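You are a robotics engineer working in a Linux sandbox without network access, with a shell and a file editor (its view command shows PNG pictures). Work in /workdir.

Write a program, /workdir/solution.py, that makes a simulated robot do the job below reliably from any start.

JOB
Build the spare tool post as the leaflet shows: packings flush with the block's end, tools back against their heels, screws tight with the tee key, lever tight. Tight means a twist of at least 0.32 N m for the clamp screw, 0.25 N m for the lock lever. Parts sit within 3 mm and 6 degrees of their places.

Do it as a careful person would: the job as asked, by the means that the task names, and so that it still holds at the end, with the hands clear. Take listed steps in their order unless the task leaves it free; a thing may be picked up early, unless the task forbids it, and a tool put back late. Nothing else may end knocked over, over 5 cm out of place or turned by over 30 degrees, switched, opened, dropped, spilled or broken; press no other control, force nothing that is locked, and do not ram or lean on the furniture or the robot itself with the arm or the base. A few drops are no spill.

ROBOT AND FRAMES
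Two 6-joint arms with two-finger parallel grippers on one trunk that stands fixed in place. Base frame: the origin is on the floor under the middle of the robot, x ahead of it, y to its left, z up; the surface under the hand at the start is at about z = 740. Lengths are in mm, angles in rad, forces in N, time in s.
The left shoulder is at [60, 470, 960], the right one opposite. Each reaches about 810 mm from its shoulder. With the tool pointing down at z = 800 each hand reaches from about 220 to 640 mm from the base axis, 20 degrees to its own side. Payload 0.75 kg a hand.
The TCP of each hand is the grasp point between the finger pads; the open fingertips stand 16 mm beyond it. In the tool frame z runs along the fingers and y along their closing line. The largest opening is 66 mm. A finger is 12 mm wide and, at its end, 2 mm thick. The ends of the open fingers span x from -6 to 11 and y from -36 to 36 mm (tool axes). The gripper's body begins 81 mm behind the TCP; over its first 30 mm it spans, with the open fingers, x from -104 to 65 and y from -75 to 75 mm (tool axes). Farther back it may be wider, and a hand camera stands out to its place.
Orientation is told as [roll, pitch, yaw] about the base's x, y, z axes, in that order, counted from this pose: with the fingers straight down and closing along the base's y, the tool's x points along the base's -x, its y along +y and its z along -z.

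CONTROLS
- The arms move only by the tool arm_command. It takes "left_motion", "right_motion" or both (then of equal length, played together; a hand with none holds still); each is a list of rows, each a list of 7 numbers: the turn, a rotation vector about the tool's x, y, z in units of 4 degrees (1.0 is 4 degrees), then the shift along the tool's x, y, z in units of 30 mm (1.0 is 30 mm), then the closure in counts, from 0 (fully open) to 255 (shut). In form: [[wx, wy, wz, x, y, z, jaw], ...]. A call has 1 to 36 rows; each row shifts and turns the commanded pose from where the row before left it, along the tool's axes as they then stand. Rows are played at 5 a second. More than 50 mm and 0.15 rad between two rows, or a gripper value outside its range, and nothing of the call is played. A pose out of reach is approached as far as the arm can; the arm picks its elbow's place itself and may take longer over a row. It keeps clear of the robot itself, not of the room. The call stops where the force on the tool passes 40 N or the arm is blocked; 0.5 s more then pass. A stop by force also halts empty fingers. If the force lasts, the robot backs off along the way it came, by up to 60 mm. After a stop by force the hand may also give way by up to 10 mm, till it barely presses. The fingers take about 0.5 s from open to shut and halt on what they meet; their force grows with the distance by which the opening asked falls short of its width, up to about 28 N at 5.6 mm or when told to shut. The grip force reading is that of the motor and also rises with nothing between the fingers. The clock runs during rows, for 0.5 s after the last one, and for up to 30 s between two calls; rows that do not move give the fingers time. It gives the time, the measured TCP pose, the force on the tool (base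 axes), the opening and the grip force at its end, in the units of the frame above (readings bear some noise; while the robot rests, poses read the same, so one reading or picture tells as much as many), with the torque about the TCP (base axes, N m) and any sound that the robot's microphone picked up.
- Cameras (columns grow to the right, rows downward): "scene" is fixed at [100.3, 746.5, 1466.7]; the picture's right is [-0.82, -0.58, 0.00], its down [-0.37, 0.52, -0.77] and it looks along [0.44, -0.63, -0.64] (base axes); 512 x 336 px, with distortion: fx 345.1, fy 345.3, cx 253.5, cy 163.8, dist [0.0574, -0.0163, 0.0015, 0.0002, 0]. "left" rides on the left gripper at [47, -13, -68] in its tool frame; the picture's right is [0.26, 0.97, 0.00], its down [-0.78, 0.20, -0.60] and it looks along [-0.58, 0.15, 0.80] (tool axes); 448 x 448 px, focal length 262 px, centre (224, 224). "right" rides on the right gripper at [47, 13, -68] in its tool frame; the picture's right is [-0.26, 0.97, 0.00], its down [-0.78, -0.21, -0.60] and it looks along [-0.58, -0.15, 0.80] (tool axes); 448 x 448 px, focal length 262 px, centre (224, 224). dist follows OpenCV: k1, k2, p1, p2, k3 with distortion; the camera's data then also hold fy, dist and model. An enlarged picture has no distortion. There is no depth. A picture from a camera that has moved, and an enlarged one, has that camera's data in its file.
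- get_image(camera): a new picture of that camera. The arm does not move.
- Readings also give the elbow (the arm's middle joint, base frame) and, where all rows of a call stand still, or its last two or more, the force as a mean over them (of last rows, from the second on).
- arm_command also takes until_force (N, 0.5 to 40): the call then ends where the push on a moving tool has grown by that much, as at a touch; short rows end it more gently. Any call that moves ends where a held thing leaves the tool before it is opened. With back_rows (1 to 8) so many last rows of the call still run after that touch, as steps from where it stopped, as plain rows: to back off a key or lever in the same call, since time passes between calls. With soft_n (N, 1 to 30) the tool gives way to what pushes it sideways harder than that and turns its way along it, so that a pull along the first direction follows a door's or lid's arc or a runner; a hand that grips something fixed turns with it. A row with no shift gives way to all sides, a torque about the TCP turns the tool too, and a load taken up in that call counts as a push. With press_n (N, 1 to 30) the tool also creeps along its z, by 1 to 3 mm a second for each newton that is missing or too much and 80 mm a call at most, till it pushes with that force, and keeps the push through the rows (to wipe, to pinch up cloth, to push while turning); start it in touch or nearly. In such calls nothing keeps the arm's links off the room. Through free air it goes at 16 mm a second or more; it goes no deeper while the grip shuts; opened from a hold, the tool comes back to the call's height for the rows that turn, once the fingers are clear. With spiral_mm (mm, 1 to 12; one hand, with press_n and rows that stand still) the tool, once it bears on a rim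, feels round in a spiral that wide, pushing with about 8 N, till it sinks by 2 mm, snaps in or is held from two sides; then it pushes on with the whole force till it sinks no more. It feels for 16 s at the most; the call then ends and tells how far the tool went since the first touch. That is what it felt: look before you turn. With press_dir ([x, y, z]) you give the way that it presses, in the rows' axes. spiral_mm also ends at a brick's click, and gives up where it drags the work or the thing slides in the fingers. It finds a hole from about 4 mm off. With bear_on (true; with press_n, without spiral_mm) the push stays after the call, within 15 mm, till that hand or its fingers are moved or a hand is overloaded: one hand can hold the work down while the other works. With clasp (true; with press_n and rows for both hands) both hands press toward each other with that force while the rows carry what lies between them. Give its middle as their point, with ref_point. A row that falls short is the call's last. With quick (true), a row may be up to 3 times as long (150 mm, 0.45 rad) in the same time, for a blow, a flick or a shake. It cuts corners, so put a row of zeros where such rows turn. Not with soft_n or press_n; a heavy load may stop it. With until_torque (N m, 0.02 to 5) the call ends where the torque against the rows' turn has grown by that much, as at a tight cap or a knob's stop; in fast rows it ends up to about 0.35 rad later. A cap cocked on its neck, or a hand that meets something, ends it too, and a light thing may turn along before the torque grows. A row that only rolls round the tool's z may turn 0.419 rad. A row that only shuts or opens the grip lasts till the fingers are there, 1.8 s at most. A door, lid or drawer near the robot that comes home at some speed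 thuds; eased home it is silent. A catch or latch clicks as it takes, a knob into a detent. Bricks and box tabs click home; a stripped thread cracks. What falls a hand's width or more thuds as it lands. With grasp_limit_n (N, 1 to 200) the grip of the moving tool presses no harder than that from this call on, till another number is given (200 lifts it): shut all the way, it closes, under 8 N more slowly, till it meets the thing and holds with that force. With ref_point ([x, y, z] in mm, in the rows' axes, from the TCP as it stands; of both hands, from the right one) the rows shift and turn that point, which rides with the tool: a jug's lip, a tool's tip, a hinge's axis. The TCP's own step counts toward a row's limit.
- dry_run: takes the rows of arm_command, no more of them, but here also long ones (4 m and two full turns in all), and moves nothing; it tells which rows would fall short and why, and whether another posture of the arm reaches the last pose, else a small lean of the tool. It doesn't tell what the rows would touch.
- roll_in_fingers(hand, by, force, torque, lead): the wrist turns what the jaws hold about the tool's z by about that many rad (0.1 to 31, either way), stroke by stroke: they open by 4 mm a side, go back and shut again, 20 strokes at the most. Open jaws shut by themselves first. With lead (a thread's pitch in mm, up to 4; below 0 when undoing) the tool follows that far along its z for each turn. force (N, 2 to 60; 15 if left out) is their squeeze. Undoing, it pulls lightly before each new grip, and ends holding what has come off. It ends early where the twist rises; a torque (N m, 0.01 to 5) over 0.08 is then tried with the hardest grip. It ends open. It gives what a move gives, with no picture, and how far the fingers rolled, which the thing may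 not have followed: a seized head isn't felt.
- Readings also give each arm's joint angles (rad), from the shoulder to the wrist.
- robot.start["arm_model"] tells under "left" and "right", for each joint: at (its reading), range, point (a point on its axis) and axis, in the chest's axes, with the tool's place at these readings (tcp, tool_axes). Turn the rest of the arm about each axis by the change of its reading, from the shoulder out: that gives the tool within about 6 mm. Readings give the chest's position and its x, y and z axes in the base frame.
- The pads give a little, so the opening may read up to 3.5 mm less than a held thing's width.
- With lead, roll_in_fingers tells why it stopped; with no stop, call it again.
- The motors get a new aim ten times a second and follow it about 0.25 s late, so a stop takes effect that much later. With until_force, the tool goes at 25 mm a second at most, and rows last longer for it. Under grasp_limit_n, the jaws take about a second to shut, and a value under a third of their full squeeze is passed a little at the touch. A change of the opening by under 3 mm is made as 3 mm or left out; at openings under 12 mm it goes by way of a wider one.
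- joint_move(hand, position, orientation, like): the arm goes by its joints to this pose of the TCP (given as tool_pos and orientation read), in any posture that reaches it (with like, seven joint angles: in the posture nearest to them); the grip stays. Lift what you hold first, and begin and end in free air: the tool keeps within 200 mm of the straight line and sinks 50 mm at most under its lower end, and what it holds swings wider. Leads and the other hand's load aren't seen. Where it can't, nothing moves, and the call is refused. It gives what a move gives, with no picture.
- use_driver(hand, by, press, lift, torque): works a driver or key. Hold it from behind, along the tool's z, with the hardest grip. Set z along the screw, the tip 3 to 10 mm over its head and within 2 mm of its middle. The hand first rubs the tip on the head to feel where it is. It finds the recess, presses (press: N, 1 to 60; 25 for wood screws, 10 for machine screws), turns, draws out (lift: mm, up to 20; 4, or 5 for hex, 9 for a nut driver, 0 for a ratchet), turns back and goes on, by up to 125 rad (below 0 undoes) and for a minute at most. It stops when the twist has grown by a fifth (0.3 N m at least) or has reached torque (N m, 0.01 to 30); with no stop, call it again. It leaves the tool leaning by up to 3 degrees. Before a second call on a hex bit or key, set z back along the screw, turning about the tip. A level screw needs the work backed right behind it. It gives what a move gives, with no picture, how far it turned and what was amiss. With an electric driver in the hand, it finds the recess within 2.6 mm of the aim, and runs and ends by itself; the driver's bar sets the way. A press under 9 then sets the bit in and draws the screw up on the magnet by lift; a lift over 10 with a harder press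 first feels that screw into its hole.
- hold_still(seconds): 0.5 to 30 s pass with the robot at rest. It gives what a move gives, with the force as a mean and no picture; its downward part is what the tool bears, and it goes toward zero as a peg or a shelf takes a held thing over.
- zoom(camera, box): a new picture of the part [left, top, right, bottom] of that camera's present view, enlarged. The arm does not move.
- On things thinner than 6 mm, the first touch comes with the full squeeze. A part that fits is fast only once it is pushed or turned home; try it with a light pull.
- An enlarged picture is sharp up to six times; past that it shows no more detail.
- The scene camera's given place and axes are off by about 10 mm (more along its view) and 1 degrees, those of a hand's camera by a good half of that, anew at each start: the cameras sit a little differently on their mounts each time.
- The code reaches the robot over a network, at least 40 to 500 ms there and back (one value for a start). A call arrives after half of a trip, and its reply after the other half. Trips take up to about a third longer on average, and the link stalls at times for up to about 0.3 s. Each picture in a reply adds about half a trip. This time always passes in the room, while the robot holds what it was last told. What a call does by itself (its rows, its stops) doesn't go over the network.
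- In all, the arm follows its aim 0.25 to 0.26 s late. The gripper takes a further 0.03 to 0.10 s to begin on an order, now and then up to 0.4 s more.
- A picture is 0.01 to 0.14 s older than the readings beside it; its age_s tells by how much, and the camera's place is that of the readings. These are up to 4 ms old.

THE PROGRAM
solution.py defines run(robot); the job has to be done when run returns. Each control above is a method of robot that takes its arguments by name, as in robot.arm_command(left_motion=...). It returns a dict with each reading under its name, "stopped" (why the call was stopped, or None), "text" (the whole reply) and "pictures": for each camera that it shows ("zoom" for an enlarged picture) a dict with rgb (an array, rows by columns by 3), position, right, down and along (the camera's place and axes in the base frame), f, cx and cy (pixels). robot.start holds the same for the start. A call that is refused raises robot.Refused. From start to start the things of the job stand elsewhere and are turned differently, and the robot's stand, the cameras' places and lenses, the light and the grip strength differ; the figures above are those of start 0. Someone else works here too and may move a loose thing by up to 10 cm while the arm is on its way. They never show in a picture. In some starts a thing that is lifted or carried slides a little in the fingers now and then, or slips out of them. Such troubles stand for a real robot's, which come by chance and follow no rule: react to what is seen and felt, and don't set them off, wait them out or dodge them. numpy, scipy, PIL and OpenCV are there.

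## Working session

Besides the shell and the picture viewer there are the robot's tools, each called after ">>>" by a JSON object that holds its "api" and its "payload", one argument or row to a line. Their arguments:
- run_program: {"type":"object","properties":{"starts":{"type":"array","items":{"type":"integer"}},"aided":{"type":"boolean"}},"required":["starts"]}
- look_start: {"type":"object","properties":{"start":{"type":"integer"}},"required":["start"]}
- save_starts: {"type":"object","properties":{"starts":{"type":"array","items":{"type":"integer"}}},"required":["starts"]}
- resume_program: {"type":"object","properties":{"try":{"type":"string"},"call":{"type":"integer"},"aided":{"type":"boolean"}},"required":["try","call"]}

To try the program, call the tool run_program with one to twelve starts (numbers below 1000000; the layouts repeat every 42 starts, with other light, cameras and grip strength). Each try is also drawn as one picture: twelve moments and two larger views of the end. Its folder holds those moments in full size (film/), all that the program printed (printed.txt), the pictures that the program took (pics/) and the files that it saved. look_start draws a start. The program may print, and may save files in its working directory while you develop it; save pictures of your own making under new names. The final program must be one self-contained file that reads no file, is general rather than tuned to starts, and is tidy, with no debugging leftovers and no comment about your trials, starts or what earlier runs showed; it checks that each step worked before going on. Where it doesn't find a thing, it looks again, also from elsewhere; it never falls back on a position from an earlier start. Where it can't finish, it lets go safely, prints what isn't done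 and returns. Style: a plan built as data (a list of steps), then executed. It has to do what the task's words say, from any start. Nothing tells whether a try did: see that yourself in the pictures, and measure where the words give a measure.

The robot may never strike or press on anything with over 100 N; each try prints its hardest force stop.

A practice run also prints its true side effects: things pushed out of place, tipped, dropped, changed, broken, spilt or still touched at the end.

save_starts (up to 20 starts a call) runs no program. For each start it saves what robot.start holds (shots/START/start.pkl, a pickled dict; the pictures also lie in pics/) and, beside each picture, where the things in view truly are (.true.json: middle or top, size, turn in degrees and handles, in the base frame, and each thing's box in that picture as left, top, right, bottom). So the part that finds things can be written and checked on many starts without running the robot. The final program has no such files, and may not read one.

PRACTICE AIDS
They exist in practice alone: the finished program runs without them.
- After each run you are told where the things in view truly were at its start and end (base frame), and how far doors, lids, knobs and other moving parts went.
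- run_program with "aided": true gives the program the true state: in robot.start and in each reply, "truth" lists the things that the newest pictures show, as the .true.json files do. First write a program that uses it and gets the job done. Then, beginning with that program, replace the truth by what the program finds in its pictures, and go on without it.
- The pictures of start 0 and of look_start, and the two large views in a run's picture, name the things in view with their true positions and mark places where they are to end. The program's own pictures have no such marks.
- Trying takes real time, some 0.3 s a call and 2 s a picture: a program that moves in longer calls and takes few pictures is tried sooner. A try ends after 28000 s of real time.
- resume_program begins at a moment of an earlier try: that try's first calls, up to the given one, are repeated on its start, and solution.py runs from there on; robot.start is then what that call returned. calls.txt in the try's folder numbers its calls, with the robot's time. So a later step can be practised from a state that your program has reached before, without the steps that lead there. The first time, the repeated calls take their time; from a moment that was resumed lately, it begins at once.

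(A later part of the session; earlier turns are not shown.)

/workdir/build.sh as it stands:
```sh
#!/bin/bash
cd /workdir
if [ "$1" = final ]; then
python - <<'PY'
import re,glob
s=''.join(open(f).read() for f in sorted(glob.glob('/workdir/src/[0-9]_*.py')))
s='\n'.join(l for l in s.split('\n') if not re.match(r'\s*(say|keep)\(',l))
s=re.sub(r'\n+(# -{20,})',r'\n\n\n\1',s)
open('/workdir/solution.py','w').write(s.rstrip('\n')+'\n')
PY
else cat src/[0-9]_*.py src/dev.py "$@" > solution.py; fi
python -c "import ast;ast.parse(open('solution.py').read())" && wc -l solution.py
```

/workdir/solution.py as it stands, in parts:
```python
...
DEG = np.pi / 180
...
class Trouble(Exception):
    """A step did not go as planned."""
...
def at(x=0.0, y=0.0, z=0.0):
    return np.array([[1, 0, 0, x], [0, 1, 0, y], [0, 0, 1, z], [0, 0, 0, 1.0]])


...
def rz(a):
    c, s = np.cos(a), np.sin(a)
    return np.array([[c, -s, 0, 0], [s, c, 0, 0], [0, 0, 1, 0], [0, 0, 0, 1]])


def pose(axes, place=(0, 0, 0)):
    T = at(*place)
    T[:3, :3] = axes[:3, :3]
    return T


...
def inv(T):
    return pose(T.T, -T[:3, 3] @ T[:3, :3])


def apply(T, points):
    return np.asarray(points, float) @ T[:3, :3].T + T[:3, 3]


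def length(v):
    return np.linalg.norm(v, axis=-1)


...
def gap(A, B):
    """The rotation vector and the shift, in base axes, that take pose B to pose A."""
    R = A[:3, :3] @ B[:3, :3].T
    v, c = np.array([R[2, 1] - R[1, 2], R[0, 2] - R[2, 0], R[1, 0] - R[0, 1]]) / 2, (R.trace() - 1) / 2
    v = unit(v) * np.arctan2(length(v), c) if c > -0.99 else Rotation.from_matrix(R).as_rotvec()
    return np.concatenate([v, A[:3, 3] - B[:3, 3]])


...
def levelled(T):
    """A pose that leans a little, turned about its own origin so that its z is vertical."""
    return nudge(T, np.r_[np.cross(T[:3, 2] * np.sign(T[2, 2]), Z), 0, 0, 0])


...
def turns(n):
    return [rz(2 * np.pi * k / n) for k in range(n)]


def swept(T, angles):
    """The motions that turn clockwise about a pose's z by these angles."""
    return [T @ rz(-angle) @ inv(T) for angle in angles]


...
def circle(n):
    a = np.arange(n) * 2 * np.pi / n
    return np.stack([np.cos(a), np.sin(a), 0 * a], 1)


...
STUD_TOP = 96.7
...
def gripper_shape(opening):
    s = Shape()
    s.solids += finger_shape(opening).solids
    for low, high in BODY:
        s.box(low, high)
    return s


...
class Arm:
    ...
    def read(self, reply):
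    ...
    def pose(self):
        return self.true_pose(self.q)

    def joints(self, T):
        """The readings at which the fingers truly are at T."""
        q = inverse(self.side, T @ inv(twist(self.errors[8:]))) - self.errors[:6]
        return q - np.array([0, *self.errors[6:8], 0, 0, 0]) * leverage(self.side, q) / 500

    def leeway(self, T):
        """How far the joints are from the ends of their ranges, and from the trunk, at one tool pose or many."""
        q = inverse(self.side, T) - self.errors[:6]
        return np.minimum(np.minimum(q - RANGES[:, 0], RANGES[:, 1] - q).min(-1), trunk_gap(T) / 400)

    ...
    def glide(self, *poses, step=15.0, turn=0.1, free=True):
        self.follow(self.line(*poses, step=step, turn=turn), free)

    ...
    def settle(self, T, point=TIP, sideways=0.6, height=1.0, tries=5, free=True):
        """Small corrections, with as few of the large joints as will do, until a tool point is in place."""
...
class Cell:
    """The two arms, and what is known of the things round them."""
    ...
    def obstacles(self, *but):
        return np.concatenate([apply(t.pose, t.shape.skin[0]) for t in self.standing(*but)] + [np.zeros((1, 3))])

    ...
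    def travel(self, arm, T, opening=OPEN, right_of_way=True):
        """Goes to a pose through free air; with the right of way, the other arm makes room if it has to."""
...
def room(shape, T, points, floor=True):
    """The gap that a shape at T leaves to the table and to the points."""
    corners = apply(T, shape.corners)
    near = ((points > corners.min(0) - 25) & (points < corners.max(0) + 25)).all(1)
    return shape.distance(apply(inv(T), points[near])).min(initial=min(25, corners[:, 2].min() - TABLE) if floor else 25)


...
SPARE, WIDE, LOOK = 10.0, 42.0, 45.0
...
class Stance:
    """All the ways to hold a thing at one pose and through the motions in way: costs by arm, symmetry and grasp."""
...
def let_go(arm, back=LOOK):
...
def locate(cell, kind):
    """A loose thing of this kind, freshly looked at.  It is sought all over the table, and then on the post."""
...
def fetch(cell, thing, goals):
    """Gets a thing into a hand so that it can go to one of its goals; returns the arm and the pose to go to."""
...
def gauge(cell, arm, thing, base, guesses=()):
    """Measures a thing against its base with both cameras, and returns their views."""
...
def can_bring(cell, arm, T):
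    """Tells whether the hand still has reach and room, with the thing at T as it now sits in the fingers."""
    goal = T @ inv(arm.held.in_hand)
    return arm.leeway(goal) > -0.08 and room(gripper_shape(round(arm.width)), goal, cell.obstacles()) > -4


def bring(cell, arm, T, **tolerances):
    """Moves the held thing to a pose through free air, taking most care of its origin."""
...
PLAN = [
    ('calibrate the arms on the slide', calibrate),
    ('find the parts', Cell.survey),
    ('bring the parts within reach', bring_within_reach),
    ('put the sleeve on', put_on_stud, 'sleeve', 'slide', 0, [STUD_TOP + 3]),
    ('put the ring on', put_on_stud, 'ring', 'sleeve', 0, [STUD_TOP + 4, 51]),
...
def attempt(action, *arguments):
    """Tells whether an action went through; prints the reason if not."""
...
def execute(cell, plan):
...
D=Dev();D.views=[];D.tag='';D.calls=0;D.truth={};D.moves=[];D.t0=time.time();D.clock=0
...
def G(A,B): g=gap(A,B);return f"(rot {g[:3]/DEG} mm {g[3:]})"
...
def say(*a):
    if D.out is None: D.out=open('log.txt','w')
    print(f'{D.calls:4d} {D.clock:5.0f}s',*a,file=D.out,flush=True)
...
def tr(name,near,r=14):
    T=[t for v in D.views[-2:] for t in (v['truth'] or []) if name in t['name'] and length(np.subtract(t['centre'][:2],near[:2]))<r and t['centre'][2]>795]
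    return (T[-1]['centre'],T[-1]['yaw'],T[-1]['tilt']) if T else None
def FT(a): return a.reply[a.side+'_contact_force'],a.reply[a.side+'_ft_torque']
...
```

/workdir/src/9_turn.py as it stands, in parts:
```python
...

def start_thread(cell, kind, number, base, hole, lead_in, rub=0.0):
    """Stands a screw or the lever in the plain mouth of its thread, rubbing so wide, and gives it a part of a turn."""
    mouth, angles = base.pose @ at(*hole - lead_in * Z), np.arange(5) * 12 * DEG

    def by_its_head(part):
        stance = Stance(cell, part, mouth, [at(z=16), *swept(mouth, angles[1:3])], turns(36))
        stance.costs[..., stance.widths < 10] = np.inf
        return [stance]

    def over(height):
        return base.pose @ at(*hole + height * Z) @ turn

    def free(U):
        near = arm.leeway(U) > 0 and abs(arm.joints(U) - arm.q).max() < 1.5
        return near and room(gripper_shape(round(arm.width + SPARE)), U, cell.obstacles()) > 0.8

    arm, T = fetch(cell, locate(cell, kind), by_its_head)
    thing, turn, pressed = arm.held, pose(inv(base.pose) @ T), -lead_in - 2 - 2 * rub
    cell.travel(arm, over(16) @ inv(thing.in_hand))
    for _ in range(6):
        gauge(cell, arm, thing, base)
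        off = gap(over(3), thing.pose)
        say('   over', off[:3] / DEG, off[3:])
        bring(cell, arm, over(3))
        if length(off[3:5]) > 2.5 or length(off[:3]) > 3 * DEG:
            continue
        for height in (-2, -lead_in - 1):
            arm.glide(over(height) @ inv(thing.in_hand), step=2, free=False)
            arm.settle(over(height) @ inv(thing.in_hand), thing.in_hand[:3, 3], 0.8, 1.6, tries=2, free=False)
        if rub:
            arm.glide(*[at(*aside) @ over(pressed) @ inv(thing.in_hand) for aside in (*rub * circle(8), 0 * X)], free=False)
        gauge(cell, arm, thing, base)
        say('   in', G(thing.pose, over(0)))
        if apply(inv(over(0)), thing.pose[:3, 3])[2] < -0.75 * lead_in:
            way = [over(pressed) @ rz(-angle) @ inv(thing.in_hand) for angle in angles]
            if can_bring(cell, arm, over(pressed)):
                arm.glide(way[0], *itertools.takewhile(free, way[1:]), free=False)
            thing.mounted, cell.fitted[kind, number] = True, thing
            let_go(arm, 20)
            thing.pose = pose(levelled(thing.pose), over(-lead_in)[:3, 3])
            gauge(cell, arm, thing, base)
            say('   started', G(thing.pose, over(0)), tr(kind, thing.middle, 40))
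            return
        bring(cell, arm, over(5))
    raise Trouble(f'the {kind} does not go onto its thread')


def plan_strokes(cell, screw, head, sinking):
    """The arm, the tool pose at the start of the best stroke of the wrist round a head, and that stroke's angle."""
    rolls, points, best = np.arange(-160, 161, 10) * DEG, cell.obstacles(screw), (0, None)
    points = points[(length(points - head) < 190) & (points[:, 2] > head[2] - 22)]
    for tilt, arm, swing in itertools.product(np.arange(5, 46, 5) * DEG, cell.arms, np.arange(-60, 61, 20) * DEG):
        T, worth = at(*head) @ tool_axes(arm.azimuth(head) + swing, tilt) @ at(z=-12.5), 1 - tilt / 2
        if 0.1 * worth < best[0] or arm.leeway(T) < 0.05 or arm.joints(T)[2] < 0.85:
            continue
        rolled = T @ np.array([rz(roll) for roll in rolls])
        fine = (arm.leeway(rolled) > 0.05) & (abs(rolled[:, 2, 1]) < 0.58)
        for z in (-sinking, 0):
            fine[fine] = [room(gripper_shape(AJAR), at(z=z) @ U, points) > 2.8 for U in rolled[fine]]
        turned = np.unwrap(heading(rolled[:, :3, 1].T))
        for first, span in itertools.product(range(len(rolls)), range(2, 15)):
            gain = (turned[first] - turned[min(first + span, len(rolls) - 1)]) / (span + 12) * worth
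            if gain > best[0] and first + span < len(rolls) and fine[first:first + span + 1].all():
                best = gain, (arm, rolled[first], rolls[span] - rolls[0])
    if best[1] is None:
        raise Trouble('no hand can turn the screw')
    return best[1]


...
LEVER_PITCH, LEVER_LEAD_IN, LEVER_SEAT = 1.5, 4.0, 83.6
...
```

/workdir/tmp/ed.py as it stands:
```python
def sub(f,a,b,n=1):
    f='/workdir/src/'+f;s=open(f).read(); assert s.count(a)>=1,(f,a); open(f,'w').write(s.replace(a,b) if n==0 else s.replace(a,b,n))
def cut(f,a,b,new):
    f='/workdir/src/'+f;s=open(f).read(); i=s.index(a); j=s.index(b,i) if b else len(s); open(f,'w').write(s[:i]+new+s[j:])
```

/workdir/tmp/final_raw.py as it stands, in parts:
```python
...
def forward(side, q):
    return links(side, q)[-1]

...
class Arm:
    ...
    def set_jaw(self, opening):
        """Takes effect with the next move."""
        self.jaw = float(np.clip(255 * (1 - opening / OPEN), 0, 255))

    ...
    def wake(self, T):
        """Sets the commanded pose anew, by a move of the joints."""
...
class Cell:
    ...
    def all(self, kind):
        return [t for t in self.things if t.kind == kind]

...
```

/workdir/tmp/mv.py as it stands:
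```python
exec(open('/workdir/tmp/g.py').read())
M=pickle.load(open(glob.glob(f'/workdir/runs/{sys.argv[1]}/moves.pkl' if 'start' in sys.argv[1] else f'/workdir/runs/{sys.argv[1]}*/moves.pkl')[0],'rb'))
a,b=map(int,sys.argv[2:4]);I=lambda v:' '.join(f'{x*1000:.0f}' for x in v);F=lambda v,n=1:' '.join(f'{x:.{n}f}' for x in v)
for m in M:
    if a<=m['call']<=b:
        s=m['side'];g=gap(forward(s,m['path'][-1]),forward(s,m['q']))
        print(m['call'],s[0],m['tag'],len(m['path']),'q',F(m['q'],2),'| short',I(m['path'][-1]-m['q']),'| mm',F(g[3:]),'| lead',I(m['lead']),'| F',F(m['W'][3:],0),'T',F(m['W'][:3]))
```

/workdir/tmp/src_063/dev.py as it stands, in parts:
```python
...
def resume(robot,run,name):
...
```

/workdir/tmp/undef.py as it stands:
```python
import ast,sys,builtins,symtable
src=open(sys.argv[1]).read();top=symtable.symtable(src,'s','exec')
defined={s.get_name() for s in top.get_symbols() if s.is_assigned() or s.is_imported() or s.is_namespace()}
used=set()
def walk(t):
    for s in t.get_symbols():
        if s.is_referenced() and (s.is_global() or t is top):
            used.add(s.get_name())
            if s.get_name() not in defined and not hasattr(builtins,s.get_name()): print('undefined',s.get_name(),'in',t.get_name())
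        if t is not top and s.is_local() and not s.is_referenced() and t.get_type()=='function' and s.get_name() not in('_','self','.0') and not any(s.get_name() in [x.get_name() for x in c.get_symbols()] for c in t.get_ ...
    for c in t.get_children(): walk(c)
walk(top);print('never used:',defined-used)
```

```bash
cd /workdir && python - <<'E'
import sys; sys.path.insert(0,'tmp')
from ed import sub,cut
s=open('src/9_turn.py').read()
a=s.index('def start_thread'); b=s.index('def plan_strokes')
new='''def start_thread(cell, kind, number, base, hole, lead_in, rub=0.0):
    """Stands a screw or the lever in the plain mouth of its thread, and gives it a part of a turn.

    Where the mouth is too short to see that by, the part is rubbed round so wide, and tried with a light pull.
    """
    mouth, angles = base.pose @ at(*hole - lead_in * Z), np.arange(5) * 12 * DEG

    def by_its_head(part):
        stance = Stance(cell, part, mouth, [at(z=16), *swept(mouth, angles[1:3])], turns(36))
        stance.costs[..., stance.widths < 10] = np.inf
        return [stance]

    def over(height):
        return base.pose @ at(*hole + height * Z) @ turn

    def free(U):
        near = arm.leeway(U) > 0 and abs(arm.joints(U) - arm.q).max() < 1.5
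        return near and room(gripper_shape(round(arm.width + SPARE)), U, cell.obstacles()) > 0.8

    def depth():
        gauge(cell, arm, thing, base)
        say('   in', G(thing.pose, over(0)), tr(kind, thing.middle, 40), FT(arm)[0])
        return -apply(inv(over(0)), thing.pose[:3, 3])[2]

    def has_caught():
        arm.glide(at(z=10) @ arm.pose, step=2, free=False)
        return depth() > 0

    arm, T = fetch(cell, locate(cell, kind), by_its_head)
    thing, turn, pressed = arm.held, pose(inv(base.pose) @ T), -lead_in - 2 - 2 * rub
    cell.travel(arm, over(16) @ inv(thing.in_hand))
    for _ in range(8):
        gauge(cell, arm, thing, base)
        off = gap(over(3), thing.pose)
        say('   over', off[:3] / DEG, off[3:])
        bring(cell, arm, over(3))
        if length(off[3:5]) > 2.5 or length(off[:3]) > 3 * DEG:
            continue
        for height in (-2, -lead_in - 1):
            arm.glide(over(height) @ inv(thing.in_hand), step=2, free=False)
            arm.settle(over(height) @ inv(thing.in_hand), thing.in_hand[:3, 3], 0.8, 1.6, tries=2, free=False)
        if rub:
            arm.glide(*[at(*aside) @ over(pressed) @ inv(thing.in_hand) for aside in (*rub * circle(8), 0 * X)], free=False)
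        if rub or depth() > 0.55 * lead_in:
            way = [over(pressed) @ rz(-angle) @ inv(thing.in_hand) for angle in angles]
            if can_bring(cell, arm, over(pressed)):
                arm.glide(way[0], *itertools.takewhile(free, way[1:]), free=False)
            if not rub or has_caught():
                thing.mounted, cell.fitted[kind, number] = True, thing
                let_go(arm, 20)
                thing.pose = pose(levelled(thing.pose), over(-lead_in)[:3, 3])
                gauge(cell, arm, thing, base)
                say('   started', G(thing.pose, over(0)), tr(kind, thing.middle, 40))
                return
        bring(cell, arm, over(5))
    raise Trouble(f'the {kind} does not go onto its thread')


'''
open('src/9_turn.py','w').write(s[:a]+new+s[b:])
E
cat > exp/lever.py <<'E'
def experiment(robot):
    D.cap=600
    c=Cell(robot)
    execute(c, PLAN[:2])
    for k in range(2):
        if attempt(start_thread, c, 'lever', 0, c.slide, STUD_TOP * Z, LEVER_LEAD_IN, 1.3): break
        attempt(recover,c,True)
E
./build.sh exp/lever.py && python tmp/undef.py solution.py | grep -v ^unused
```

```text
2772 solution.py
never used: {'put_in_screw', 'sys', 'shots', 'resume', 'os', 'seen', 'tighten', 'run'}
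```

>>> {"api": "run_program", "payload": {
  "starts": [29,68,66,43,47,54],
  "aided": true
}}

```text
start 29: the program ran to its end; ended at 238 s after 110 calls; force stops 0; side effects: none; picture: runs/067_start29/film.png
truly, at the start (base frame, mm): bronze pivot sleeve middle [610.0, 179.0, 764.0], turned 23.0 degrees; seating ring middle [348.0, 90.0, 744.0], turned -5.0 degrees; slotted tool block middle [435.0, 265.0, 761.0], turned 4.0 degrees; heeled packing middle [353.0, 392.0, 762.0], turned -147.0 degrees; green lathe tool middle [523.0, 429.0, 746.0], turned 66.0 degrees; heeled packing middle [441.0, 373.0, 748.0], turned -175.0 degrees; green lathe tool middle [656.0, 381.0, 746.0], turned 126.0 degrees; tall post collar middle [383.0, -361.0, 754.0], turned -8.0 degrees; brass thrust washer middle [563.0, -193.0, 762.0], turned -95.0 degrees; clamp screw middle [431.0, -97.0, 745.0], turned 152.0 degrees; clamp screw middle [506.0, -101.0, 745.0], turned 36.0 degrees; clamp screw middle [302.0, -217.0, 745.0], turned -162.0 degrees; clamp screw middle [432.0, -365.0, 745.0], turned 178.0 degrees; lock lever middle [647.0, -155.0, 751.0], turned 91.0 degrees; screw block middle [400.0, -230.0, 751.0], turned -90.0 degrees; red tee key middle [546.0, -302.0, 799.0], turned -89.0 degrees
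truly, at the end (base frame, mm): bronze pivot sleeve middle [610.0, 179.0, 764.0], turned 23.0 degrees; seating ring middle [348.0, 90.0, 744.0], turned -5.0 degrees; slotted tool block middle [435.0, 265.0, 761.0], turned 4.0 degrees; heeled packing middle [353.0, 392.0, 762.0], turned -147.0 degrees; green lathe tool middle [523.0, 429.0, 746.0], turned 66.0 degrees; heeled packing middle [441.0, 373.0, 748.0], turned -175.0 degrees; green lathe tool middle [656.0, 381.0, 746.0], turned 126.0 degrees; brass thrust washer middle [563.0, -193.0, 762.0], turned -95.0 degrees; clamp screw middle [431.0, -97.0, 745.0], turned 152.0 degrees; clamp screw middle [506.0, -101.0, 745.0], turned 36.0 degrees; lock lever middle [532.0, 65.0, 908.0], turned -124.0 degrees; washer peg middle [563.0, -193.0, 752.0], turned -95.0 degrees; tool post leaflet middle [829.0, 113.0, 873.0], turned -89.0 degrees; screw block middle [400.0, -230.0, 751.0], turned -90.0 degrees; red tee key middle [546.0, -302.0, 799.0], turned -89.0 degrees; key block middle [546.0, -302.0, 757.0], turned -89.0 degrees
The tool post is built.

start 68: the program ran to its end; ended at 280 s after 122 calls; force stops 0; side effects: none; picture: runs/067_start68/film.png
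truly, at the start (base frame, mm): bronze pivot sleeve middle [513.0, 74.0, 764.0], turned 24.0 degrees; seating ring middle [276.0, 23.0, 744.0], turned 135.0 degrees; slotted tool block middle [308.0, 243.0, 761.0], turned 79.0 degrees; heeled packing middle [261.0, 524.0, 748.0], turned -24.0 degrees; green lathe tool middle [520.0, 405.0, 746.0], turned 123.0 degrees; heeled packing middle [228.0, 357.0, 748.0], turned 175.0 degrees; green lathe tool middle [505.0, 269.0, 746.0], turned -113.0 degrees; tall post collar middle [427.0, 259.0, 754.0], turned -63.0 degrees; brass thrust washer middle [395.0, -221.0, 762.0], turned -89.0 degrees; clamp screw middle [241.0, -60.0, 745.0], turned 94.0 degrees; clamp screw middle [296.0, -202.0, 745.0], turned 92.0 degrees; clamp screw middle [354.0, -336.0, 745.0], turned -62.0 degrees; lock lever middle [485.0, -132.0, 751.0], turned 52.0 degrees; screw block middle [333.0, -204.0, 751.0], turned -88.0 degrees; washer peg middle [395.0, -221.0, 752.0], turned -89.0 degrees; packing rest middle [300.0, 410.0, 747.0], turned -90.0 degrees
truly, at the end (base frame, mm): bronze pivot sleeve middle [513.0, 74.0, 764.0], turned 24.0 degrees; seating ring middle [276.0, 23.0, 744.0], turned 135.0 degrees; slotted tool block middle [308.0, 243.0, 761.0], turned 79.0 degrees; heeled packing middle [261.0, 524.0, 748.0], turned -24.0 degrees; green lathe tool middle [520.0, 405.0, 746.0], turned 123.0 degrees; heeled packing middle [228.0, 357.0, 748.0], turned 175.0 degrees; green lathe tool middle [505.0, 269.0, 746.0], turned -113.0 degrees; tall post collar middle [427.0, 259.0, 754.0], turned -63.0 degrees; brass thrust washer middle [395.0, -221.0, 762.0], turned -89.0 degrees; clamp screw middle [241.0, -60.0, 745.0],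 turned 94.0 degrees; clamp screw middle [296.0, -202.0, 745.0], turned 92.0 degrees; clamp screw middle [354.0, -336.0, 745.0], turned -62.0 degrees; lock lever middle [436.0, 77.0, 908.0], turned -96.0 degrees; screw block middle [333.0, -204.0, 751.0], turned -88.0 degrees; washer peg middle [395.0, -221.0, 752.0], turned -89.0 degrees; tool post leaflet middle [723.0, -5.0, 873.0], turned -101.0 degrees
The tool post is built.

start 66: the program ran to its end; ended at 588 s after 301 calls; force stops 0; side effects: none; picture: runs/067_start66/film.png
truly, at the start (base frame, mm): bronze pivot sleeve middle [365.0, 33.0, 764.0], turned -125.0 degrees; seating ring middle [475.0, 532.0, 744.0], turned -106.0 degrees; slotted tool block middle [420.0, 246.0, 761.0], turned -126.0 degrees; heeled packing middle [392.0, 505.0, 748.0], turned -49.0 degrees; green lathe tool middle [648.0, 434.0, 746.0], turned 123.0 degrees; heeled packing middle [350.0, 378.0, 758.0], turned 78.0 degrees; green lathe tool middle [568.0, 362.0, 746.0], turned 89.0 degrees; tall post collar middle [344.0, -35.0, 754.0], turned 61.0 degrees; brass thrust washer middle [604.0, -209.0, 762.0], turned -108.0 degrees; clamp screw middle [512.0, -155.0, 745.0], turned -80.0 degrees; clamp screw middle [341.0, -147.0, 745.0], turned -74.0 degrees; clamp screw middle [357.0, -250.0, 745.0], turned -171.0 degrees; clamp screw middle [413.0, -318.0, 745.0], turned 6.0 degrees; lock lever middle [660.0, -119.0, 751.0], turned -28.0 degrees; screw block middle [434.0, -226.0, 751.0], turned -89.0 degrees; packing rest middle [393.0, 373.0, 747.0], turned -95.0 degrees
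truly, at the end (base frame, mm): bronze pivot sleeve middle [365.0, 33.0, 764.0], turned -125.0 degrees; seating ring middle [475.0, 532.0, 744.0], turned -106.0 degrees; slotted tool block middle [420.0, 246.0, 761.0], turned -126.0 degrees; heeled packing middle [392.0, 505.0, 748.0], turned -49.0 degrees; green lathe tool middle [648.0, 434.0, 746.0], turned 123.0 degrees; heeled packing middle [350.0, 378.0, 758.0], turned 78.0 degrees; green lathe tool middle [568.0, 362.0, 746.0], turned 89.0 degrees; tall post collar middle [344.0, -35.0, 754.0], turned 61.0 degrees; brass thrust washer middle [604.0, -209.0, 762.0], turned -108.0 degrees; clamp screw middle [512.0, -155.0, 745.0], turned -80.0 degrees; lock lever middle [537.0, 80.0, 908.0], turned -89.0 degrees; tool post leaflet middle [771.0, 159.0, 873.0], turned -94.0 degrees; packing rest middle [393.0, 373.0, 747.0], turned -95.0 degrees; washer peg middle [604.0, -209.0, 752.0], turned -108.0 degrees; screw block middle [434.0, -226.0, 751.0], turned -89.0 degrees; red tee key middle [515.0, -351.0, 799.0], turned -75.0 degrees
The tool post is built.
the lever does not go onto its thread

start 43: the program ran to its end; ended at 268 s after 111 calls; force stops 0; side effects: none; picture: runs/067_start43/film.png
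truly, at the start (base frame, mm): bronze pivot sleeve middle [318.0, 27.0, 764.0], turned 170.0 degrees; seating ring middle [374.0, -84.0, 744.0], turned 79.0 degrees; slotted tool block middle [363.0, 148.0, 761.0], turned 24.0 degrees; heeled packing middle [420.0, 425.0, 748.0], turned 73.0 degrees; green lathe tool middle [731.0, 282.0, 746.0], turned -29.0 degrees; heeled packing middle [339.0, 325.0, 748.0], turned 136.0 degrees; green lathe tool middle [503.0, 311.0, 746.0], turned -60.0 degrees; tall post collar middle [328.0, -252.0, 754.0], turned 21.0 degrees; brass thrust washer middle [373.0, -180.0, 762.0], turned -55.0 degrees; clamp screw middle [504.0, -311.0, 745.0], turned -159.0 degrees; clamp screw middle [460.0, -343.0, 745.0], turned -81.0 degrees; clamp screw middle [345.0, -382.0, 745.0], turned 144.0 degrees; clamp screw middle [413.0, -492.0, 745.0], turned -95.0 degrees; lock lever middle [601.0, -270.0, 751.0], turned 164.0 degrees; washer peg middle [373.0, -180.0, 752.0], turned -55.0 degrees; screw block middle [400.0, -330.0, 751.0], turned -90.0 degrees
truly, at the end (base frame, mm): bronze pivot sleeve middle [318.0, 27.0, 764.0], turned 170.0 degrees; seating ring middle [374.0, -84.0, 744.0], turned 79.0 degrees; slotted tool block middle [363.0, 148.0, 761.0], turned 24.0 degrees; heeled packing middle [420.0, 425.0, 748.0], turned 73.0 degrees; green lathe tool middle [731.0, 282.0, 746.0], turned -29.0 degrees; heeled packing middle [339.0, 325.0, 748.0], turned 136.0 degrees; green lathe tool middle [503.0, 311.0, 746.0], turned -60.0 degrees; tall post collar middle [328.0, -252.0, 754.0], turned 21.0 degrees; brass thrust washer middle [373.0, -180.0, 762.0], turned -55.0 degrees; clamp screw middle [504.0, -311.0, 745.0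], turned -159.0 degrees; clamp screw middle [460.0, -343.0, 745.0], turned -81.0 degrees; clamp screw middle [345.0, -382.0, 745.0], turned 144.0 degrees; clamp screw middle [413.0, -492.0, 745.0], turned -95.0 degrees; lock lever middle [502.0, -45.0, 908.0], turned 163.0 degrees; washer peg middle [373.0, -180.0, 752.0], turned -55.0 degrees; tool post leaflet middle [793.0, -91.0, 873.0], turned -88.0 degrees
The tool post is built.

start 47: the program ran to its end; ended at 244 s after 113 calls; force stops 0; side effects: none; picture: runs/067_start47/film.png
truly, at the start (base frame, mm): bronze pivot sleeve middle [536.0, 247.0, 764.0], turned -28.0 degrees; seating ring middle [429.0, 171.0, 744.0], turned -32.0 degrees; slotted tool block middle [538.0, 152.0, 761.0], turned -47.0 degrees; heeled packing middle [316.0, 380.0, 748.0], turned 26.0 degrees; green lathe tool middle [515.0, 449.0, 746.0], turned -137.0 degrees; heeled packing middle [425.0, 167.0, 756.0], turned -152.0 degrees; green lathe tool middle [677.0, 281.0, 746.0], turned -56.0 degrees; tall post collar middle [566.0, -243.0, 754.0], turned -49.0 degrees; brass thrust washer middle [466.0, -204.0, 762.0], turned -90.0 degrees; clamp screw middle [347.0, -240.0, 745.0], turned -112.0 degrees; clamp screw middle [527.0, -194.0, 745.0], turned -159.0 degrees; clamp screw middle [296.0, -315.0, 745.0], turned -156.0 degrees; clamp screw middle [329.0, -375.0, 745.0], turned -166.0 degrees; lock lever middle [493.0, -381.0, 751.0], turned -70.0 degrees; packing rest middle [400.0, 310.0, 747.0], turned -90.0 degrees; washer peg middle [466.0, -204.0, 752.0], turned -90.0 degrees
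truly, at the end (base frame, mm): seating ring middle [429.0, 171.0, 744.0], turned -32.0 degrees; slotted tool block middle [538.0, 152.0, 761.0], turned -47.0 degrees; heeled packing middle [316.0, 380.0, 748.0], turned 26.0 degrees; green lathe tool middle [515.0, 449.0, 746.0], turned -137.0 degrees; heeled packing middle [425.0, 167.0, 756.0], turned -152.0 degrees; green lathe tool middle [677.0, 281.0, 746.0], turned -56.0 degrees; tall post collar middle [566.0, -243.0, 754.0], turned -49.0 degrees; brass thrust washer middle [466.0, -204.0, 762.0], turned -90.0 degrees; clamp screw middle [347.0, -240.0, 745.0], turned -112.0 degrees; clamp screw middle [527.0, -194.0, 745.0], turned -159.0 degrees; clamp screw middle [296.0, -315.0, 745.0], turned -156.0 degrees; clamp screw middle [329.0, -375.0, 745.0], turned -166.0 degrees; lock lever middle [502.0, -45.0, 908.0], turned 162.0 degrees; washer peg middle [466.0, -204.0, 752.0], turned -90.0 degrees; tool post leaflet middle [776.0, -68.0, 873.0], turned -76.0 degrees; screw block middle [400.0, -330.0, 751.0], turned -90.0 degrees
The tool post is built.

start 54: the program ran to its end; ended at 238 s after 111 calls; force stops 0; side effects: none; picture: runs/067_start54/film.png
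truly, at the start (base frame, mm): bronze pivot sleeve middle [438.0, 110.0, 764.0], turned 110.0 degrees; seating ring middle [648.0, 205.0, 744.0], turned -173.0 degrees; slotted tool block middle [545.0, 233.0, 761.0], turned -3.0 degrees; heeled packing middle [444.0, 473.0, 748.0], turned -1.0 degrees; green lathe tool middle [723.0, 390.0, 746.0], turned -48.0 degrees; heeled packing middle [469.0, 307.0, 762.0], turned -80.0 degrees; green lathe tool middle [613.0, 361.0, 746.0], turned -92.0 degrees; tall post collar middle [435.0, -99.0, 754.0], turned 117.0 degrees; brass thrust washer middle [569.0, -197.0, 762.0], turned -87.0 degrees; clamp screw middle [367.0, -125.0, 745.0], turned -100.0 degrees; clamp screw middle [393.0, -199.0, 745.0], turned -3.0 degrees; clamp screw middle [369.0, -293.0, 745.0], turned -103.0 degrees; clamp screw middle [460.0, -427.0, 745.0], turned -130.0 degrees; lock lever middle [667.0, -215.0, 751.0], turned 121.0 degrees; packing rest middle [465.0, 332.0, 747.0], turned -80.0 degrees; screw block middle [450.0, -280.0, 751.0], turned -90.0 degrees
truly, at the end (base frame, mm): bronze pivot sleeve middle [438.0, 110.0, 764.0], turned 110.0 degrees; seating ring middle [648.0, 205.0, 744.0], turned -173.0 degrees; slotted tool block middle [545.0, 233.0, 761.0], turned -3.0 degrees; green lathe tool middle [723.0, 390.0, 746.0], turned -48.0 degrees; green lathe tool middle [613.0, 361.0, 746.0], turned -92.0 degrees; tall post collar middle [435.0, -99.0, 754.0], turned 117.0 degrees; brass thrust washer middle [569.0, -197.0, 762.0], turned -87.0 degrees; clamp screw middle [367.0, -125.0, 745.0], turned -100.0 degrees; clamp screw middle [393.0, -199.0, 745.0], turned -3.0 degrees; clamp screw middle [369.0, -293.0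, 745.0], turned -103.0 degrees; clamp screw middle [460.0, -427.0, 745.0], turned -130.0 degrees; lock lever middle [568.0, 5.0, 908.0], turned -162.0 degrees; washer peg middle [569.0, -197.0, 752.0], turned -87.0 degrees; tool post leaflet middle [877.0, -8.0, 873.0], turned -83.0 degrees; packing rest middle [465.0, 332.0, 747.0], turned -80.0 degrees; screw block middle [450.0, -280.0, 751.0], turned -90.0 degrees
The tool post is built.
```

```bash
cd /workdir; for s in 29 68 43 47 54 66; do echo == $s; grep -E " take| over| in \(|started|TROUB" runs/067_start$s/log.txt | cut -c1-200; done; python tmp/mv.py 067_start66 120 160 | cut -c1-170
```

```text
== 29
  84   191s   take lever right skew 0 moved (rot [ 0.33 -0.6   0.72] mm [ 2.36 -0.05 -0.11]) opening 29.1 of 30.0 tilt 39 score 0.62
  89   203s    over [ 0.42 -0.61  2.23] [ -0.17   1.54 -13.75]
 106   234s    in (rot [ -0.56   0.65 -24.9 ] mm [-0.36 -0.59 -4.6 ]) ([532.0, 65.0, 908.0], -124.0, 0) [13.6, 14.9, -10.4]
 110   238s    started (rot [ -0.08   0.06 -24.14] mm [-0.12 -0.56 -3.85]) ([532.0, 65.0, 908.0], -124.0, 0)
== 68
  91   222s   take lever right skew 0 moved (rot [-0.16 -0.72  0.43] mm [ 1.46 -0.21 -0.55]) opening 29.2 of 30.0 tilt 25 score 0.60
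  95   233s    over [-1.26 -0.06 -0.9 ] [  1.11   3.71 -13.23]
 101   241s    over [-0.37 -0.54 -0.31] [ 1.28  0.1  -0.82]
 118   274s    in (rot [ -0.27  -0.11 -26.87] mm [-0.12  0.98 -3.35]) ([436.0, 77.0, 908.0], -96.0, 0) [5.0, 7.7, -9.2]
 122   279s    started (rot [ -0.24   0.63 -27.56] mm [ 0.01  0.35 -4.18]) ([436.0, 77.0, 908.0], -96.0, 0)
== 43
  91   224s   take lever right skew 0 moved (rot [ 0.72  0.63 -0.35] mm [ 0.    0.86 -0.93]) opening 29.2 of 30.0 tilt 24 score 0.60
  95   236s    over [-0.73 -1.41 -1.84] [  0.99   1.69 -13.43]
 107   262s    in (rot [  0.16   1.65 -47.79] mm [-0.28 -0.24 -5.45]) ([502.0, -45.0, 908.0], 163.0, 0) [8.6, 14.4, -6.9]
 111   267s    started (rot [  0.39   1.09 -47.21] mm [-0.3  -0.26 -4.77]) ([502.0, -45.0, 908.0], 163.0, 0)
== 47
  94   208s   take lever right skew 0 moved (rot [-0.4   0.77  0.78] mm [-0.57 -0.1  -0.29]) opening 29.4 of 30.0 tilt 24 score 0.59
  98   219s    over [ 0.11 -1.19 -0.87] [-0.5  -0.14 -7.99]
 109   240s    in (rot [  0.05  -0.88 -50.67] mm [ 0.87  0.05 -3.06]) ([501.0, -45.0, 908.0], 161.0, 0) [-1.6, -7.4, -7.6]
 113   244s    started (rot [  0.54   0.2  -49.87] mm [ 0.27 -0.24 -4.18]) ([502.0, -45.0, 908.0], 162.0, 0)
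== 54
  90   199s   take lever right skew 0 moved (rot [ 0.86 -0.14  0.15] mm [ 1.46  0.8  -0.49]) opening 29.4 of 30.0 tilt 40 score 0.64
  95   212s    over [ 0.46  0.72 -2.25] [  2.14   0.01 -12.43]
 107   234s    in (rot [ -0.53   0.99 -20.95] mm [-0.54 -0.92 -5.15]) ([568.0, 5.0, 908.0], -162.0, 0) [2.6, -0.2, -10.3]
 111   238s    started (rot [ -0.25   0.33 -20.52] mm [-0.41 -0.41 -5.15]) ([568.0, 5.0, 908.0], -162.0, 0)
== 66
  89   208s   take lever right skew 0 moved (rot [ 0.02 -0.26  0.04] mm [ 1.44  0.23 -1.15]) opening 29.6 of 30.0 tilt 38 score 0.64
 108   258s   take lever right skew 0 moved (rot [ 0.45  0.19 -0.8 ] mm [ 0.38 -0.21  2.18]) opening 29.6 of 30.0 tilt 39 score 0.60
 112   269s    over [ 6.04 -1.86 -0.1 ] [ -0.31   3.1  -16.19]
 116   274s    over [ 0.66  0.65 -2.72] [ 0.42 -0.54 -0.96]
 132   300s    in (rot [ 0.17 -0.11  2.18] mm [1.75 2.92 6.73]) ([537.0, 77.0, 918.0], -98.0, 0) [6.0, 6.1, -3.0]
 137   306s    over [-0.17  0.95 -1.4 ] [ 0.91 -0.7  -2.1 ]
 147   323s    in (rot [-0.39 -0.9   1.87] mm [-0.01  0.87 10.16]) ([536.0, 75.0, 921.0], -101.0, 0) [3.0, 0.8, -2.0]
 151   327s    over [-0.68 -0.76 -0.15] [ 0.55  0.26 -1.33]
 166   352s    in (rot [ 0.01 -0.64  3.34] mm [-0.1   3.22 10.78]) ([537.0, 78.0, 922.0], -99.0, 1) [3.6, 3.2, -2.8]
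 170   356s    over [-0.18  0.3  -0.24] [ 0.47  0.57 -2.09]
 186   382s    in (rot [ 0.33 -0.48 -0.05] mm [-0.72  0.75 10.4 ]) ([536.0, 73.0, 921.0], -103.0, 0) [0.8, -0.1, -2.8]
 190   386s    over [0.05 0.72 0.34] [-0.14  0.58 -2.18]
 204   410s    in (rot [ 0.27 -0.48  1.18] mm [-1.33  0.77  7.23]) ([536.0, 74.0, 918.0], -101.0, 0) [6.2, 5.2, -4.6]
 210   417s    over [-0.55 -0.1  -0.22] [ 0.49  0.34 -2.01]
 224   440s    in (rot [ 0.89 -0.18  0.34] mm [-0.41  0.25  8.29]) ([536.0, 75.0, 919.0], -102.0, 0) [3.1, 2.1, -3.6]
 231   449s    over [-0.05  0.2  -0.86] [ 1.74 -0.25 -1.01]
 244   470s    in (rot [ 0.47 -0.22  0.55] mm [-1.98  2.06  8.6 ]) ([536.0, 75.0, 919.0], -102.0, 0) [-3.5, -3.2, -1.7]
 248   477s    TROUBLE Traceback (most recent call last):
 271   535s   take lever right skew 0 moved (rot [ 1.54 -0.97 -0.75] mm [ 1.05 -1.79  3.98]) opening 29.6 of 30.0 tilt 52 score 0.60
 276   549s    over [-0.02  0.17  0.19] [ -1.08   3.51 -18.11]
 284   560s    over [ 0.69 -0.19 -0.62] [-0.35  0.63  2.85]
 297   584s    in (rot [ -1.67   0.77 -20.59] mm [-0.09  0.14 -3.6 ]) ([537.0, 80.0, 908.0], -89.0, 0) [-3.1, -3.1, -9.2]
 301   588s    started (rot [ -0.63   0.35 -19.16] mm [-0.05  0.28 -3.74]) ([537.0, 80.0, 908.0], -89.0, 0)
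120 r  1 q 0.82 0.84 1.09 0.86 0.35 -1.02 | short 0 0 -0 13 -8 -11 | mm 0.9 0.5 1.1 | lead -2 4 -1 1 6 2 | F -6 -5 -2 T 0.1 -0.1 -0.2
121 r  1 q 0.82 0.84 1.09 0.84 0.34 -1.00 | short 1 -0 2 15 -4 -10 | mm -0.5 0.7 0.1 | lead -2 4 -1 3 4 -1 | F -2 -3 -2 T -0.1 0.1 0.1
122 r  3 q 0.82 0.85 1.09 0.90 0.33 -1.06 | short -1 -2 3 -12 -1 17 | mm 0.4 -1.2 -0.2 | lead -2 4 -1 6 3 -4 | F 3 1 -2 T -0.1 -0.1 -0.1
123 r  1 q 0.83 0.85 1.09 0.86 0.33 -1.02 | short -2 -0 1 18 0 -17 | mm 0.9 -0.4 0.6 | lead -2 4 -1 6 3 -4 | F -2 -2 -2 T 0.0 0.2 0.2
124 r  1 q 0.82 0.85 1.09 0.87 0.33 -1.03 | short -1 0 0 -3 -3 4 | mm 0.9 -0.5 -0.0 | lead -2 4 -1 6 3 -4 | F -3 -2 -3 T 0.1 -0.1 -0.2
125 r  2 q 0.83 0.85 1.09 0.88 0.32 -1.04 | short -4 2 3 18 4 -17 | mm 0.5 -1.3 -2.0 | lead -2 4 -1 6 3 -4 | F 2 -0 1 T -0.1 0.1 0.2
126 r  1 q 0.83 0.85 1.09 0.87 0.32 -1.03 | short -1 1 1 -11 1 13 | mm 0.4 -0.9 -1.2 | lead -2 4 -1 6 3 -4 | F 1 1 -3 T 0.0 -0.2 -0.1
127 r  1 q 0.83 0.85 1.09 0.85 0.32 -1.02 | short -1 0 2 -4 0 5 | mm 0.1 -0.7 -0.9 | lead -2 4 -1 6 3 -4 | F -0 -0 -2 T -0.0 0.1 0.1
128 r  9 q 0.82 0.85 1.09 0.92 0.32 -1.09 | short -2 5 5 1 -1 5 | mm 0.0 -1.8 -5.8 | lead -2 4 -1 6 3 -4 | F -1 -1 -1 T -0.1 -0.1 -0.2
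129 r  1 q 0.82 0.85 1.09 0.91 0.32 -1.08 | short -2 5 5 8 1 -5 | mm 0.0 -1.7 -5.4 | lead -2 4 -1 6 3 -4 | F -4 -3 1 T 0.1 -0.2 -0.2
130 r  6 q 0.83 0.84 1.08 0.85 0.32 -1.02 | short -2 -4 5 7 5 -4 | mm -0.6 -1.0 0.3 | lead -2 4 -1 6 3 -4 | F 6 6 -3 T -0.1 0.2 0.2
133 r  1 q 0.83 0.83 1.12 0.85 0.28 -1.00 | short -1 -3 -2 1 8 -1 | mm -0.4 0.1 2.1 | lead -2 4 -1 6 3 -4 | F 2 2 -4 T 0.0 -0.1 -0.1
134 r  1 q 0.84 0.83 1.12 0.82 0.29 -0.97 | short -3 -0 1 24 0 -23 | mm 0.9 -0.4 0.9 | lead -2 3 -2 7 5 -4 | F -4 -4 -3 T -0.0 0.1 0.1
135 r  1 q 0.84 0.83 1.12 0.83 0.28 -0.98 | short 0 0 0 -4 -2 11 | mm 0.3 -0.3 -0.4 | lead -2 3 -2 10 5 -7 | F 3 2 -2 T -0.1 0.1 0.1
138 r  1 q 0.84 0.83 1.11 0.80 0.28 -0.94 | short -0 -2 5 16 -3 -11 | mm -0.2 -0.2 0.6 | lead -2 3 -2 9 4 -4 | F -2 -1 -2 T -0.0 -0.0 0.0
139 r  3 q 0.84 0.84 1.11 0.76 0.27 -0.89 | short -1 -1 5 17 -3 -18 | mm -0.2 -0.6 -1.1 | lead -2 2 -2 12 4 -7 | F -6 -3 -1 T 0.1 -0.1 -0.2
140 r  3 q 0.84 0.84 1.11 0.78 0.26 -0.92 | short -4 0 4 13 7 -13 | mm 0.2 -1.8 -2.3 | lead -2 2 -2 12 4 -7 | F -3 -2 -3 T 0.1 -0.1 -0.2
141 r  1 q 0.84 0.84 1.11 0.79 0.27 -0.92 | short -2 0 2 -8 4 8 | mm 0.3 -1.4 -1.6 | lead -2 2 -2 12 4 -7 | F -0 1 -3 T 0.1 -0.1 -0.1
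142 r  1 q 0.84 0.84 1.11 0.76 0.27 -0.89 | short -2 0 2 2 2 -4 | mm 0.3 -1.0 -1.3 | lead -2 2 -2 12 4 -7 | F 0 0 -3 T 0.1 -0.1 -0.1
143 r  9 q 0.84 0.84 1.12 0.81 0.26 -0.94 | short -2 7 2 9 3 -11 | mm 0.1 -1.4 -5.8 | lead -2 2 -2 12 4 -7 | F -1 1 -1 T 0.0 0.0 -0.0
144 r  1 q 0.84 0.84 1.12 0.84 0.26 -0.97 | short -1 8 -0 -19 2 20 | mm 0.3 -1.5 -6.5 | lead -2 2 -2 12 4 -7 | F 2 3 -2 T 0.0 -0.0 -0.0
145 r  6 q 0.84 0.82 1.11 0.78 0.27 -0.91 | short 1 3 2 -4 -2 1 | mm -0.2 -0.3 -2.6 | lead -2 2 -2 12 4 -7 | F 3 1 -2 T -0.1 0.2 0.2
148 r  1 q 0.84 0.83 1.12 0.75 0.25 -0.85 | short 4 -2 3 -4 0 1 | mm -2.7 1.3 -0.3 | lead -2 2 -2 12 4 -7 | F 2 2 -3 T 0.0 0.0 -0.1
149 r  1 q 0.84 0.83 1.12 0.76 0.26 -0.86 | short -1 0 -1 14 1 -12 | mm 0.2 0.2 0.4 | lead -1 2 -1 11 4 -7 | F 0 0 -2 T -0.1 0.2 0.1
152 r  1 q 0.84 0.83 1.12 0.81 0.25 -0.92 | short -0 -2 -2 -35 0 43 | mm 0.9 -0.9 0.9 | lead -1 2 -1 14 4 -10 | F 7 7 -3 T -0.2 0.2 0.2
153 r  1 q 0.84 0.83 1.12 0.81 0.25 -0.93 | short 0 1 -1 -12 -1 17 | mm 0.4 -0.2 -0.3 | lead -1 1 -1 11 4 -7 | F 3 2 -2 T -0.1 0.1 0.1
154 r  1 q 0.84 0.83 1.12 0.80 0.24 -0.91 | short -0 1 -1 3 5 -4 | mm -0.8 0.3 -0.8 | lead -1 1 -1 8 4 -4 | F 1 3 -2 T 0.0 -0.1 -0.1
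155 r  1 q 0.84 0.83 1.12 0.81 0.24 -0.92 | short -1 0 -0 -3 5 4 | mm -0.1 -0.5 -0.5 | lead -1 1 -1 8 5 -5 | F 2 2 -4 T 0.1 -0.1 -0.1
156 r  1 q 0.84 0.83 1.13 0.82 0.24 -0.93 | short -0 1 -3 -22 2 21 | mm 0.5 -0.3 -0.3 | lead -1 1 -1 8 6 -4 | F 4 3 -4 T 0.0 0.0 -0.1
157 r  3 q 0.85 0.84 1.12 0.75 0.24 -0.86 | short -2 0 -3 -5 3 9 | mm 1.0 -0.5 0.7 | lead -1 1 -1 5 6 -1 | F 4 6 -4 T 0.0 0.1 0.2
158 r  1 q 0.85 0.84 1.12 0.75 0.23 -0.86 | short -0 1 -1 -6 -2 6 | mm 0.5 -0.2 -0.3 | lead -1 1 -1 5 6 -1 | F -0 0 -3 T 0.1 -0.1 -0.1
159 r  2 q 0.85 0.84 1.12 0.77 0.24 -0.88 | short -1 4 2 -2 -3 7 | mm 0.4 -0.9 -3.7 | lead -1 1 -1 5 6 -1 | F 0 0 -2 T 0.1 -0.0 -0.2
160 r  1 q 0.85 0.84 1.12 0.75 0.24 -0.86 | short -0 5 -1 10 -3 -10 | mm 0.5 -0.0 -2.4 | lead -1 1 -1 5 6 -1 | F 2 2 -3 T -0.1 0.2 0.2
```

```bash
cd /workdir && python - <<'E'
import sys; sys.path.insert(0,'tmp')
from ed import sub,cut
sub('9_turn.py',"near = arm.leeway(U) > 0 and abs","near = arm.leeway(U) > -0.04 and abs")
sub('9_turn.py',"""                return
        bring(cell, arm, over(5))
""","""                return
            if free(over(pressed) @ rz(angles[1]) @ inv(thing.in_hand)):
                turn = turn @ rz(angles[1])
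        bring(cell, arm, over(5))
""")
E
sed -n 170,185p runs/065_start27/calls.txt | cut -c1-150; grep -vE "^  File|^    |^Trace|look" runs/065_start27/log.txt | awk '$1>=135 && $1<=200' | cut -c1-170
cat > exp/ring.py <<'E'
def experiment(robot):
    D.cap=1500
    c=resume(robot,'065_start27','3')
    D.calls=178
    for a in c.arms:
        a.read(robot.start);a.command=forward(a.side,a.q);a.set_jaw(a.opening);a.wake(a.pose)
    c.all('ring')[0].pose=at(464.1,-65.6,847)@pose(c.slide.pose)
    c.fallen.add('ring')
    attempt(recover,c,True)
    execute(c,PLAN[4:6])
E
./build.sh exp/ring.py
```

```text
170 387.5 s arm_command
171 390.7 s arm_command
172 390.7 s zoom
173 390.9 s zoom
174 396.6 s arm_command
175 400.8 s arm_command
176 405.3 s arm_command
177 405.3 s zoom
178 405.4 s zoom
179 410.2 s arm_command
180 410.3 s get_image
181 412.9 s arm_command
182 413.0 s get_image
183 415.4 s arm_command
184 415.5 s get_image
185 418.5 s arm_command
 138   311s   take ring right skew 0 moved (rot [ 0.84 -0.09  1.31] mm [-1.09  0.69  1.09]) opening 53.2 of 54 tilt 22 score 0.85
 144   330s   gauge [[('slide', np.float64(0.75), 338), ('ring', np.float64(0.74), 387)], [('slide', np.float64(0.82), 170), ('ring', np.float64(0.74), 387)]]
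 147   335s    lined ring [-1.2   0.81  1.07] [-0.14 -0.65 -6.95] left [ 0.13 -0.22 -0.54]
 148   337s    entry [ 0.04  0.39 -0.01] [-2.6, -3.1, -4.1]
 152   342s   gauge [[('slide', np.float64(0.76), 363), ('ring', np.float64(0.7), 350)], [('slide', np.float64(0.73), 201), ('ring', np.float64(0.7), 350)]]
 153   344s    lined ring [-0.18 -0.    0.26] [ 0.59  0.23 -2.32] left [-0.1  -0.08 -0.16]
 154   347s    entry [-1.04 -2.12 -8.78] [-5.4, -5.4, 5.5]
 155   351s    entry [-1.09 -2.34 -8.49] [-7.1, -5.3, 3.0]
 156   355s    entry [-0.34 -1.47 -6.62] [-7.3, -4.3, 1.9]
 159   358s    TROUBLE Traceback (most recent call last):
2777 solution.py
```

>>> {"api": "resume_program", "payload": {
  "try": "065_start27",
  "call": 178,
  "aided": true
}}

```text
start 27: the program ran to its end; ended at 805 s after 194 calls; force stops 2, the hardest at 45 N; side effects: none; picture: runs/068_start27/film.png
truly, at the start (base frame, mm): bronze pivot sleeve middle [564.0, 118.0, 764.0], turned 11.0 degrees; seating ring middle [587.0, -82.0, 744.0], turned 144.0 degrees; slotted tool block middle [425.0, 80.0, 761.0], turned -93.0 degrees; heeled packing middle [387.0, 370.0, 748.0], turned -136.0 degrees; green lathe tool middle [582.0, 425.0, 746.0], turned -23.0 degrees; heeled packing middle [465.0, 295.0, 762.0], turned -92.0 degrees; green lathe tool middle [567.0, 252.0, 746.0], turned -166.0 degrees; tall post collar middle [328.0, -211.0, 754.0], turned -33.0 degrees; brass thrust washer middle [575.0, -191.0, 762.0], turned -90.0 degrees; clamp screw middle [520.0, -268.0, 745.0], turned 108.0 degrees; clamp screw middle [440.0, -274.0, 745.0], turned -71.0 degrees; clamp screw middle [350.0, -402.0, 761.0], turned -90.0 degrees; clamp screw middle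 [287.0, -350.0, 745.0], turned 172.0 degrees; lock lever middle [615.0, -343.0, 762.0], turned -113.0 degrees; screw block middle [350.0, -380.0, 751.0], turned -90.0 degrees
truly, at the end (base frame, mm): bronze pivot sleeve middle [460.0, -70.0, 818.0], turned -54.0 degrees; seating ring middle [460.0, -70.0, 798.0], turned -91.0 degrees; slotted tool block middle [460.0, -70.0, 823.0], turned -90.0 degrees; heeled packing middle [387.0, 370.0, 748.0], turned -136.0 degrees; green lathe tool middle [582.0, 425.0, 746.0], turned -23.0 degrees; heeled packing middle [465.0, 295.0, 762.0], turned -92.0 degrees; green lathe tool middle [567.0, 252.0, 746.0], turned -166.0 degrees; tall post collar middle [328.0, -211.0, 754.0], turned -33.0 degrees; brass thrust washer middle [575.0, -191.0, 762.0], turned -90.0 degrees; clamp screw middle [520.0, -268.0, 745.0], turned 108.0 degrees; clamp screw middle [440.0, -274.0, 745.0], turned -71.0 degrees; clamp screw middle [350.0, -402.0, 761.0], turned -90.0 degrees; clamp screw middle [287.0, -350.0, 745.0], turned 172.0 degrees; lock lever middle [615.0, -343.0, 762.0], turned -113.0 degrees; washer peg middle [575.0, -191.0, 752.0], turned -90.0 degrees; tool post leaflet middle [765.0, -67.0, 873.0], turned -90.0 degrees
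the ring does not go on
the right arm was stopped: stopped in row 5 (right hand): the force on the tool passed its limit at 45 N (the readings are from after the stop); the commanded pose is now the measured one
the right arm was stopped: stopped in row 4 (right hand): the force on the tool passed its limit at 40 N (the readings are from after the stop); the commanded pose is now the measured one
The tool post is built.
```

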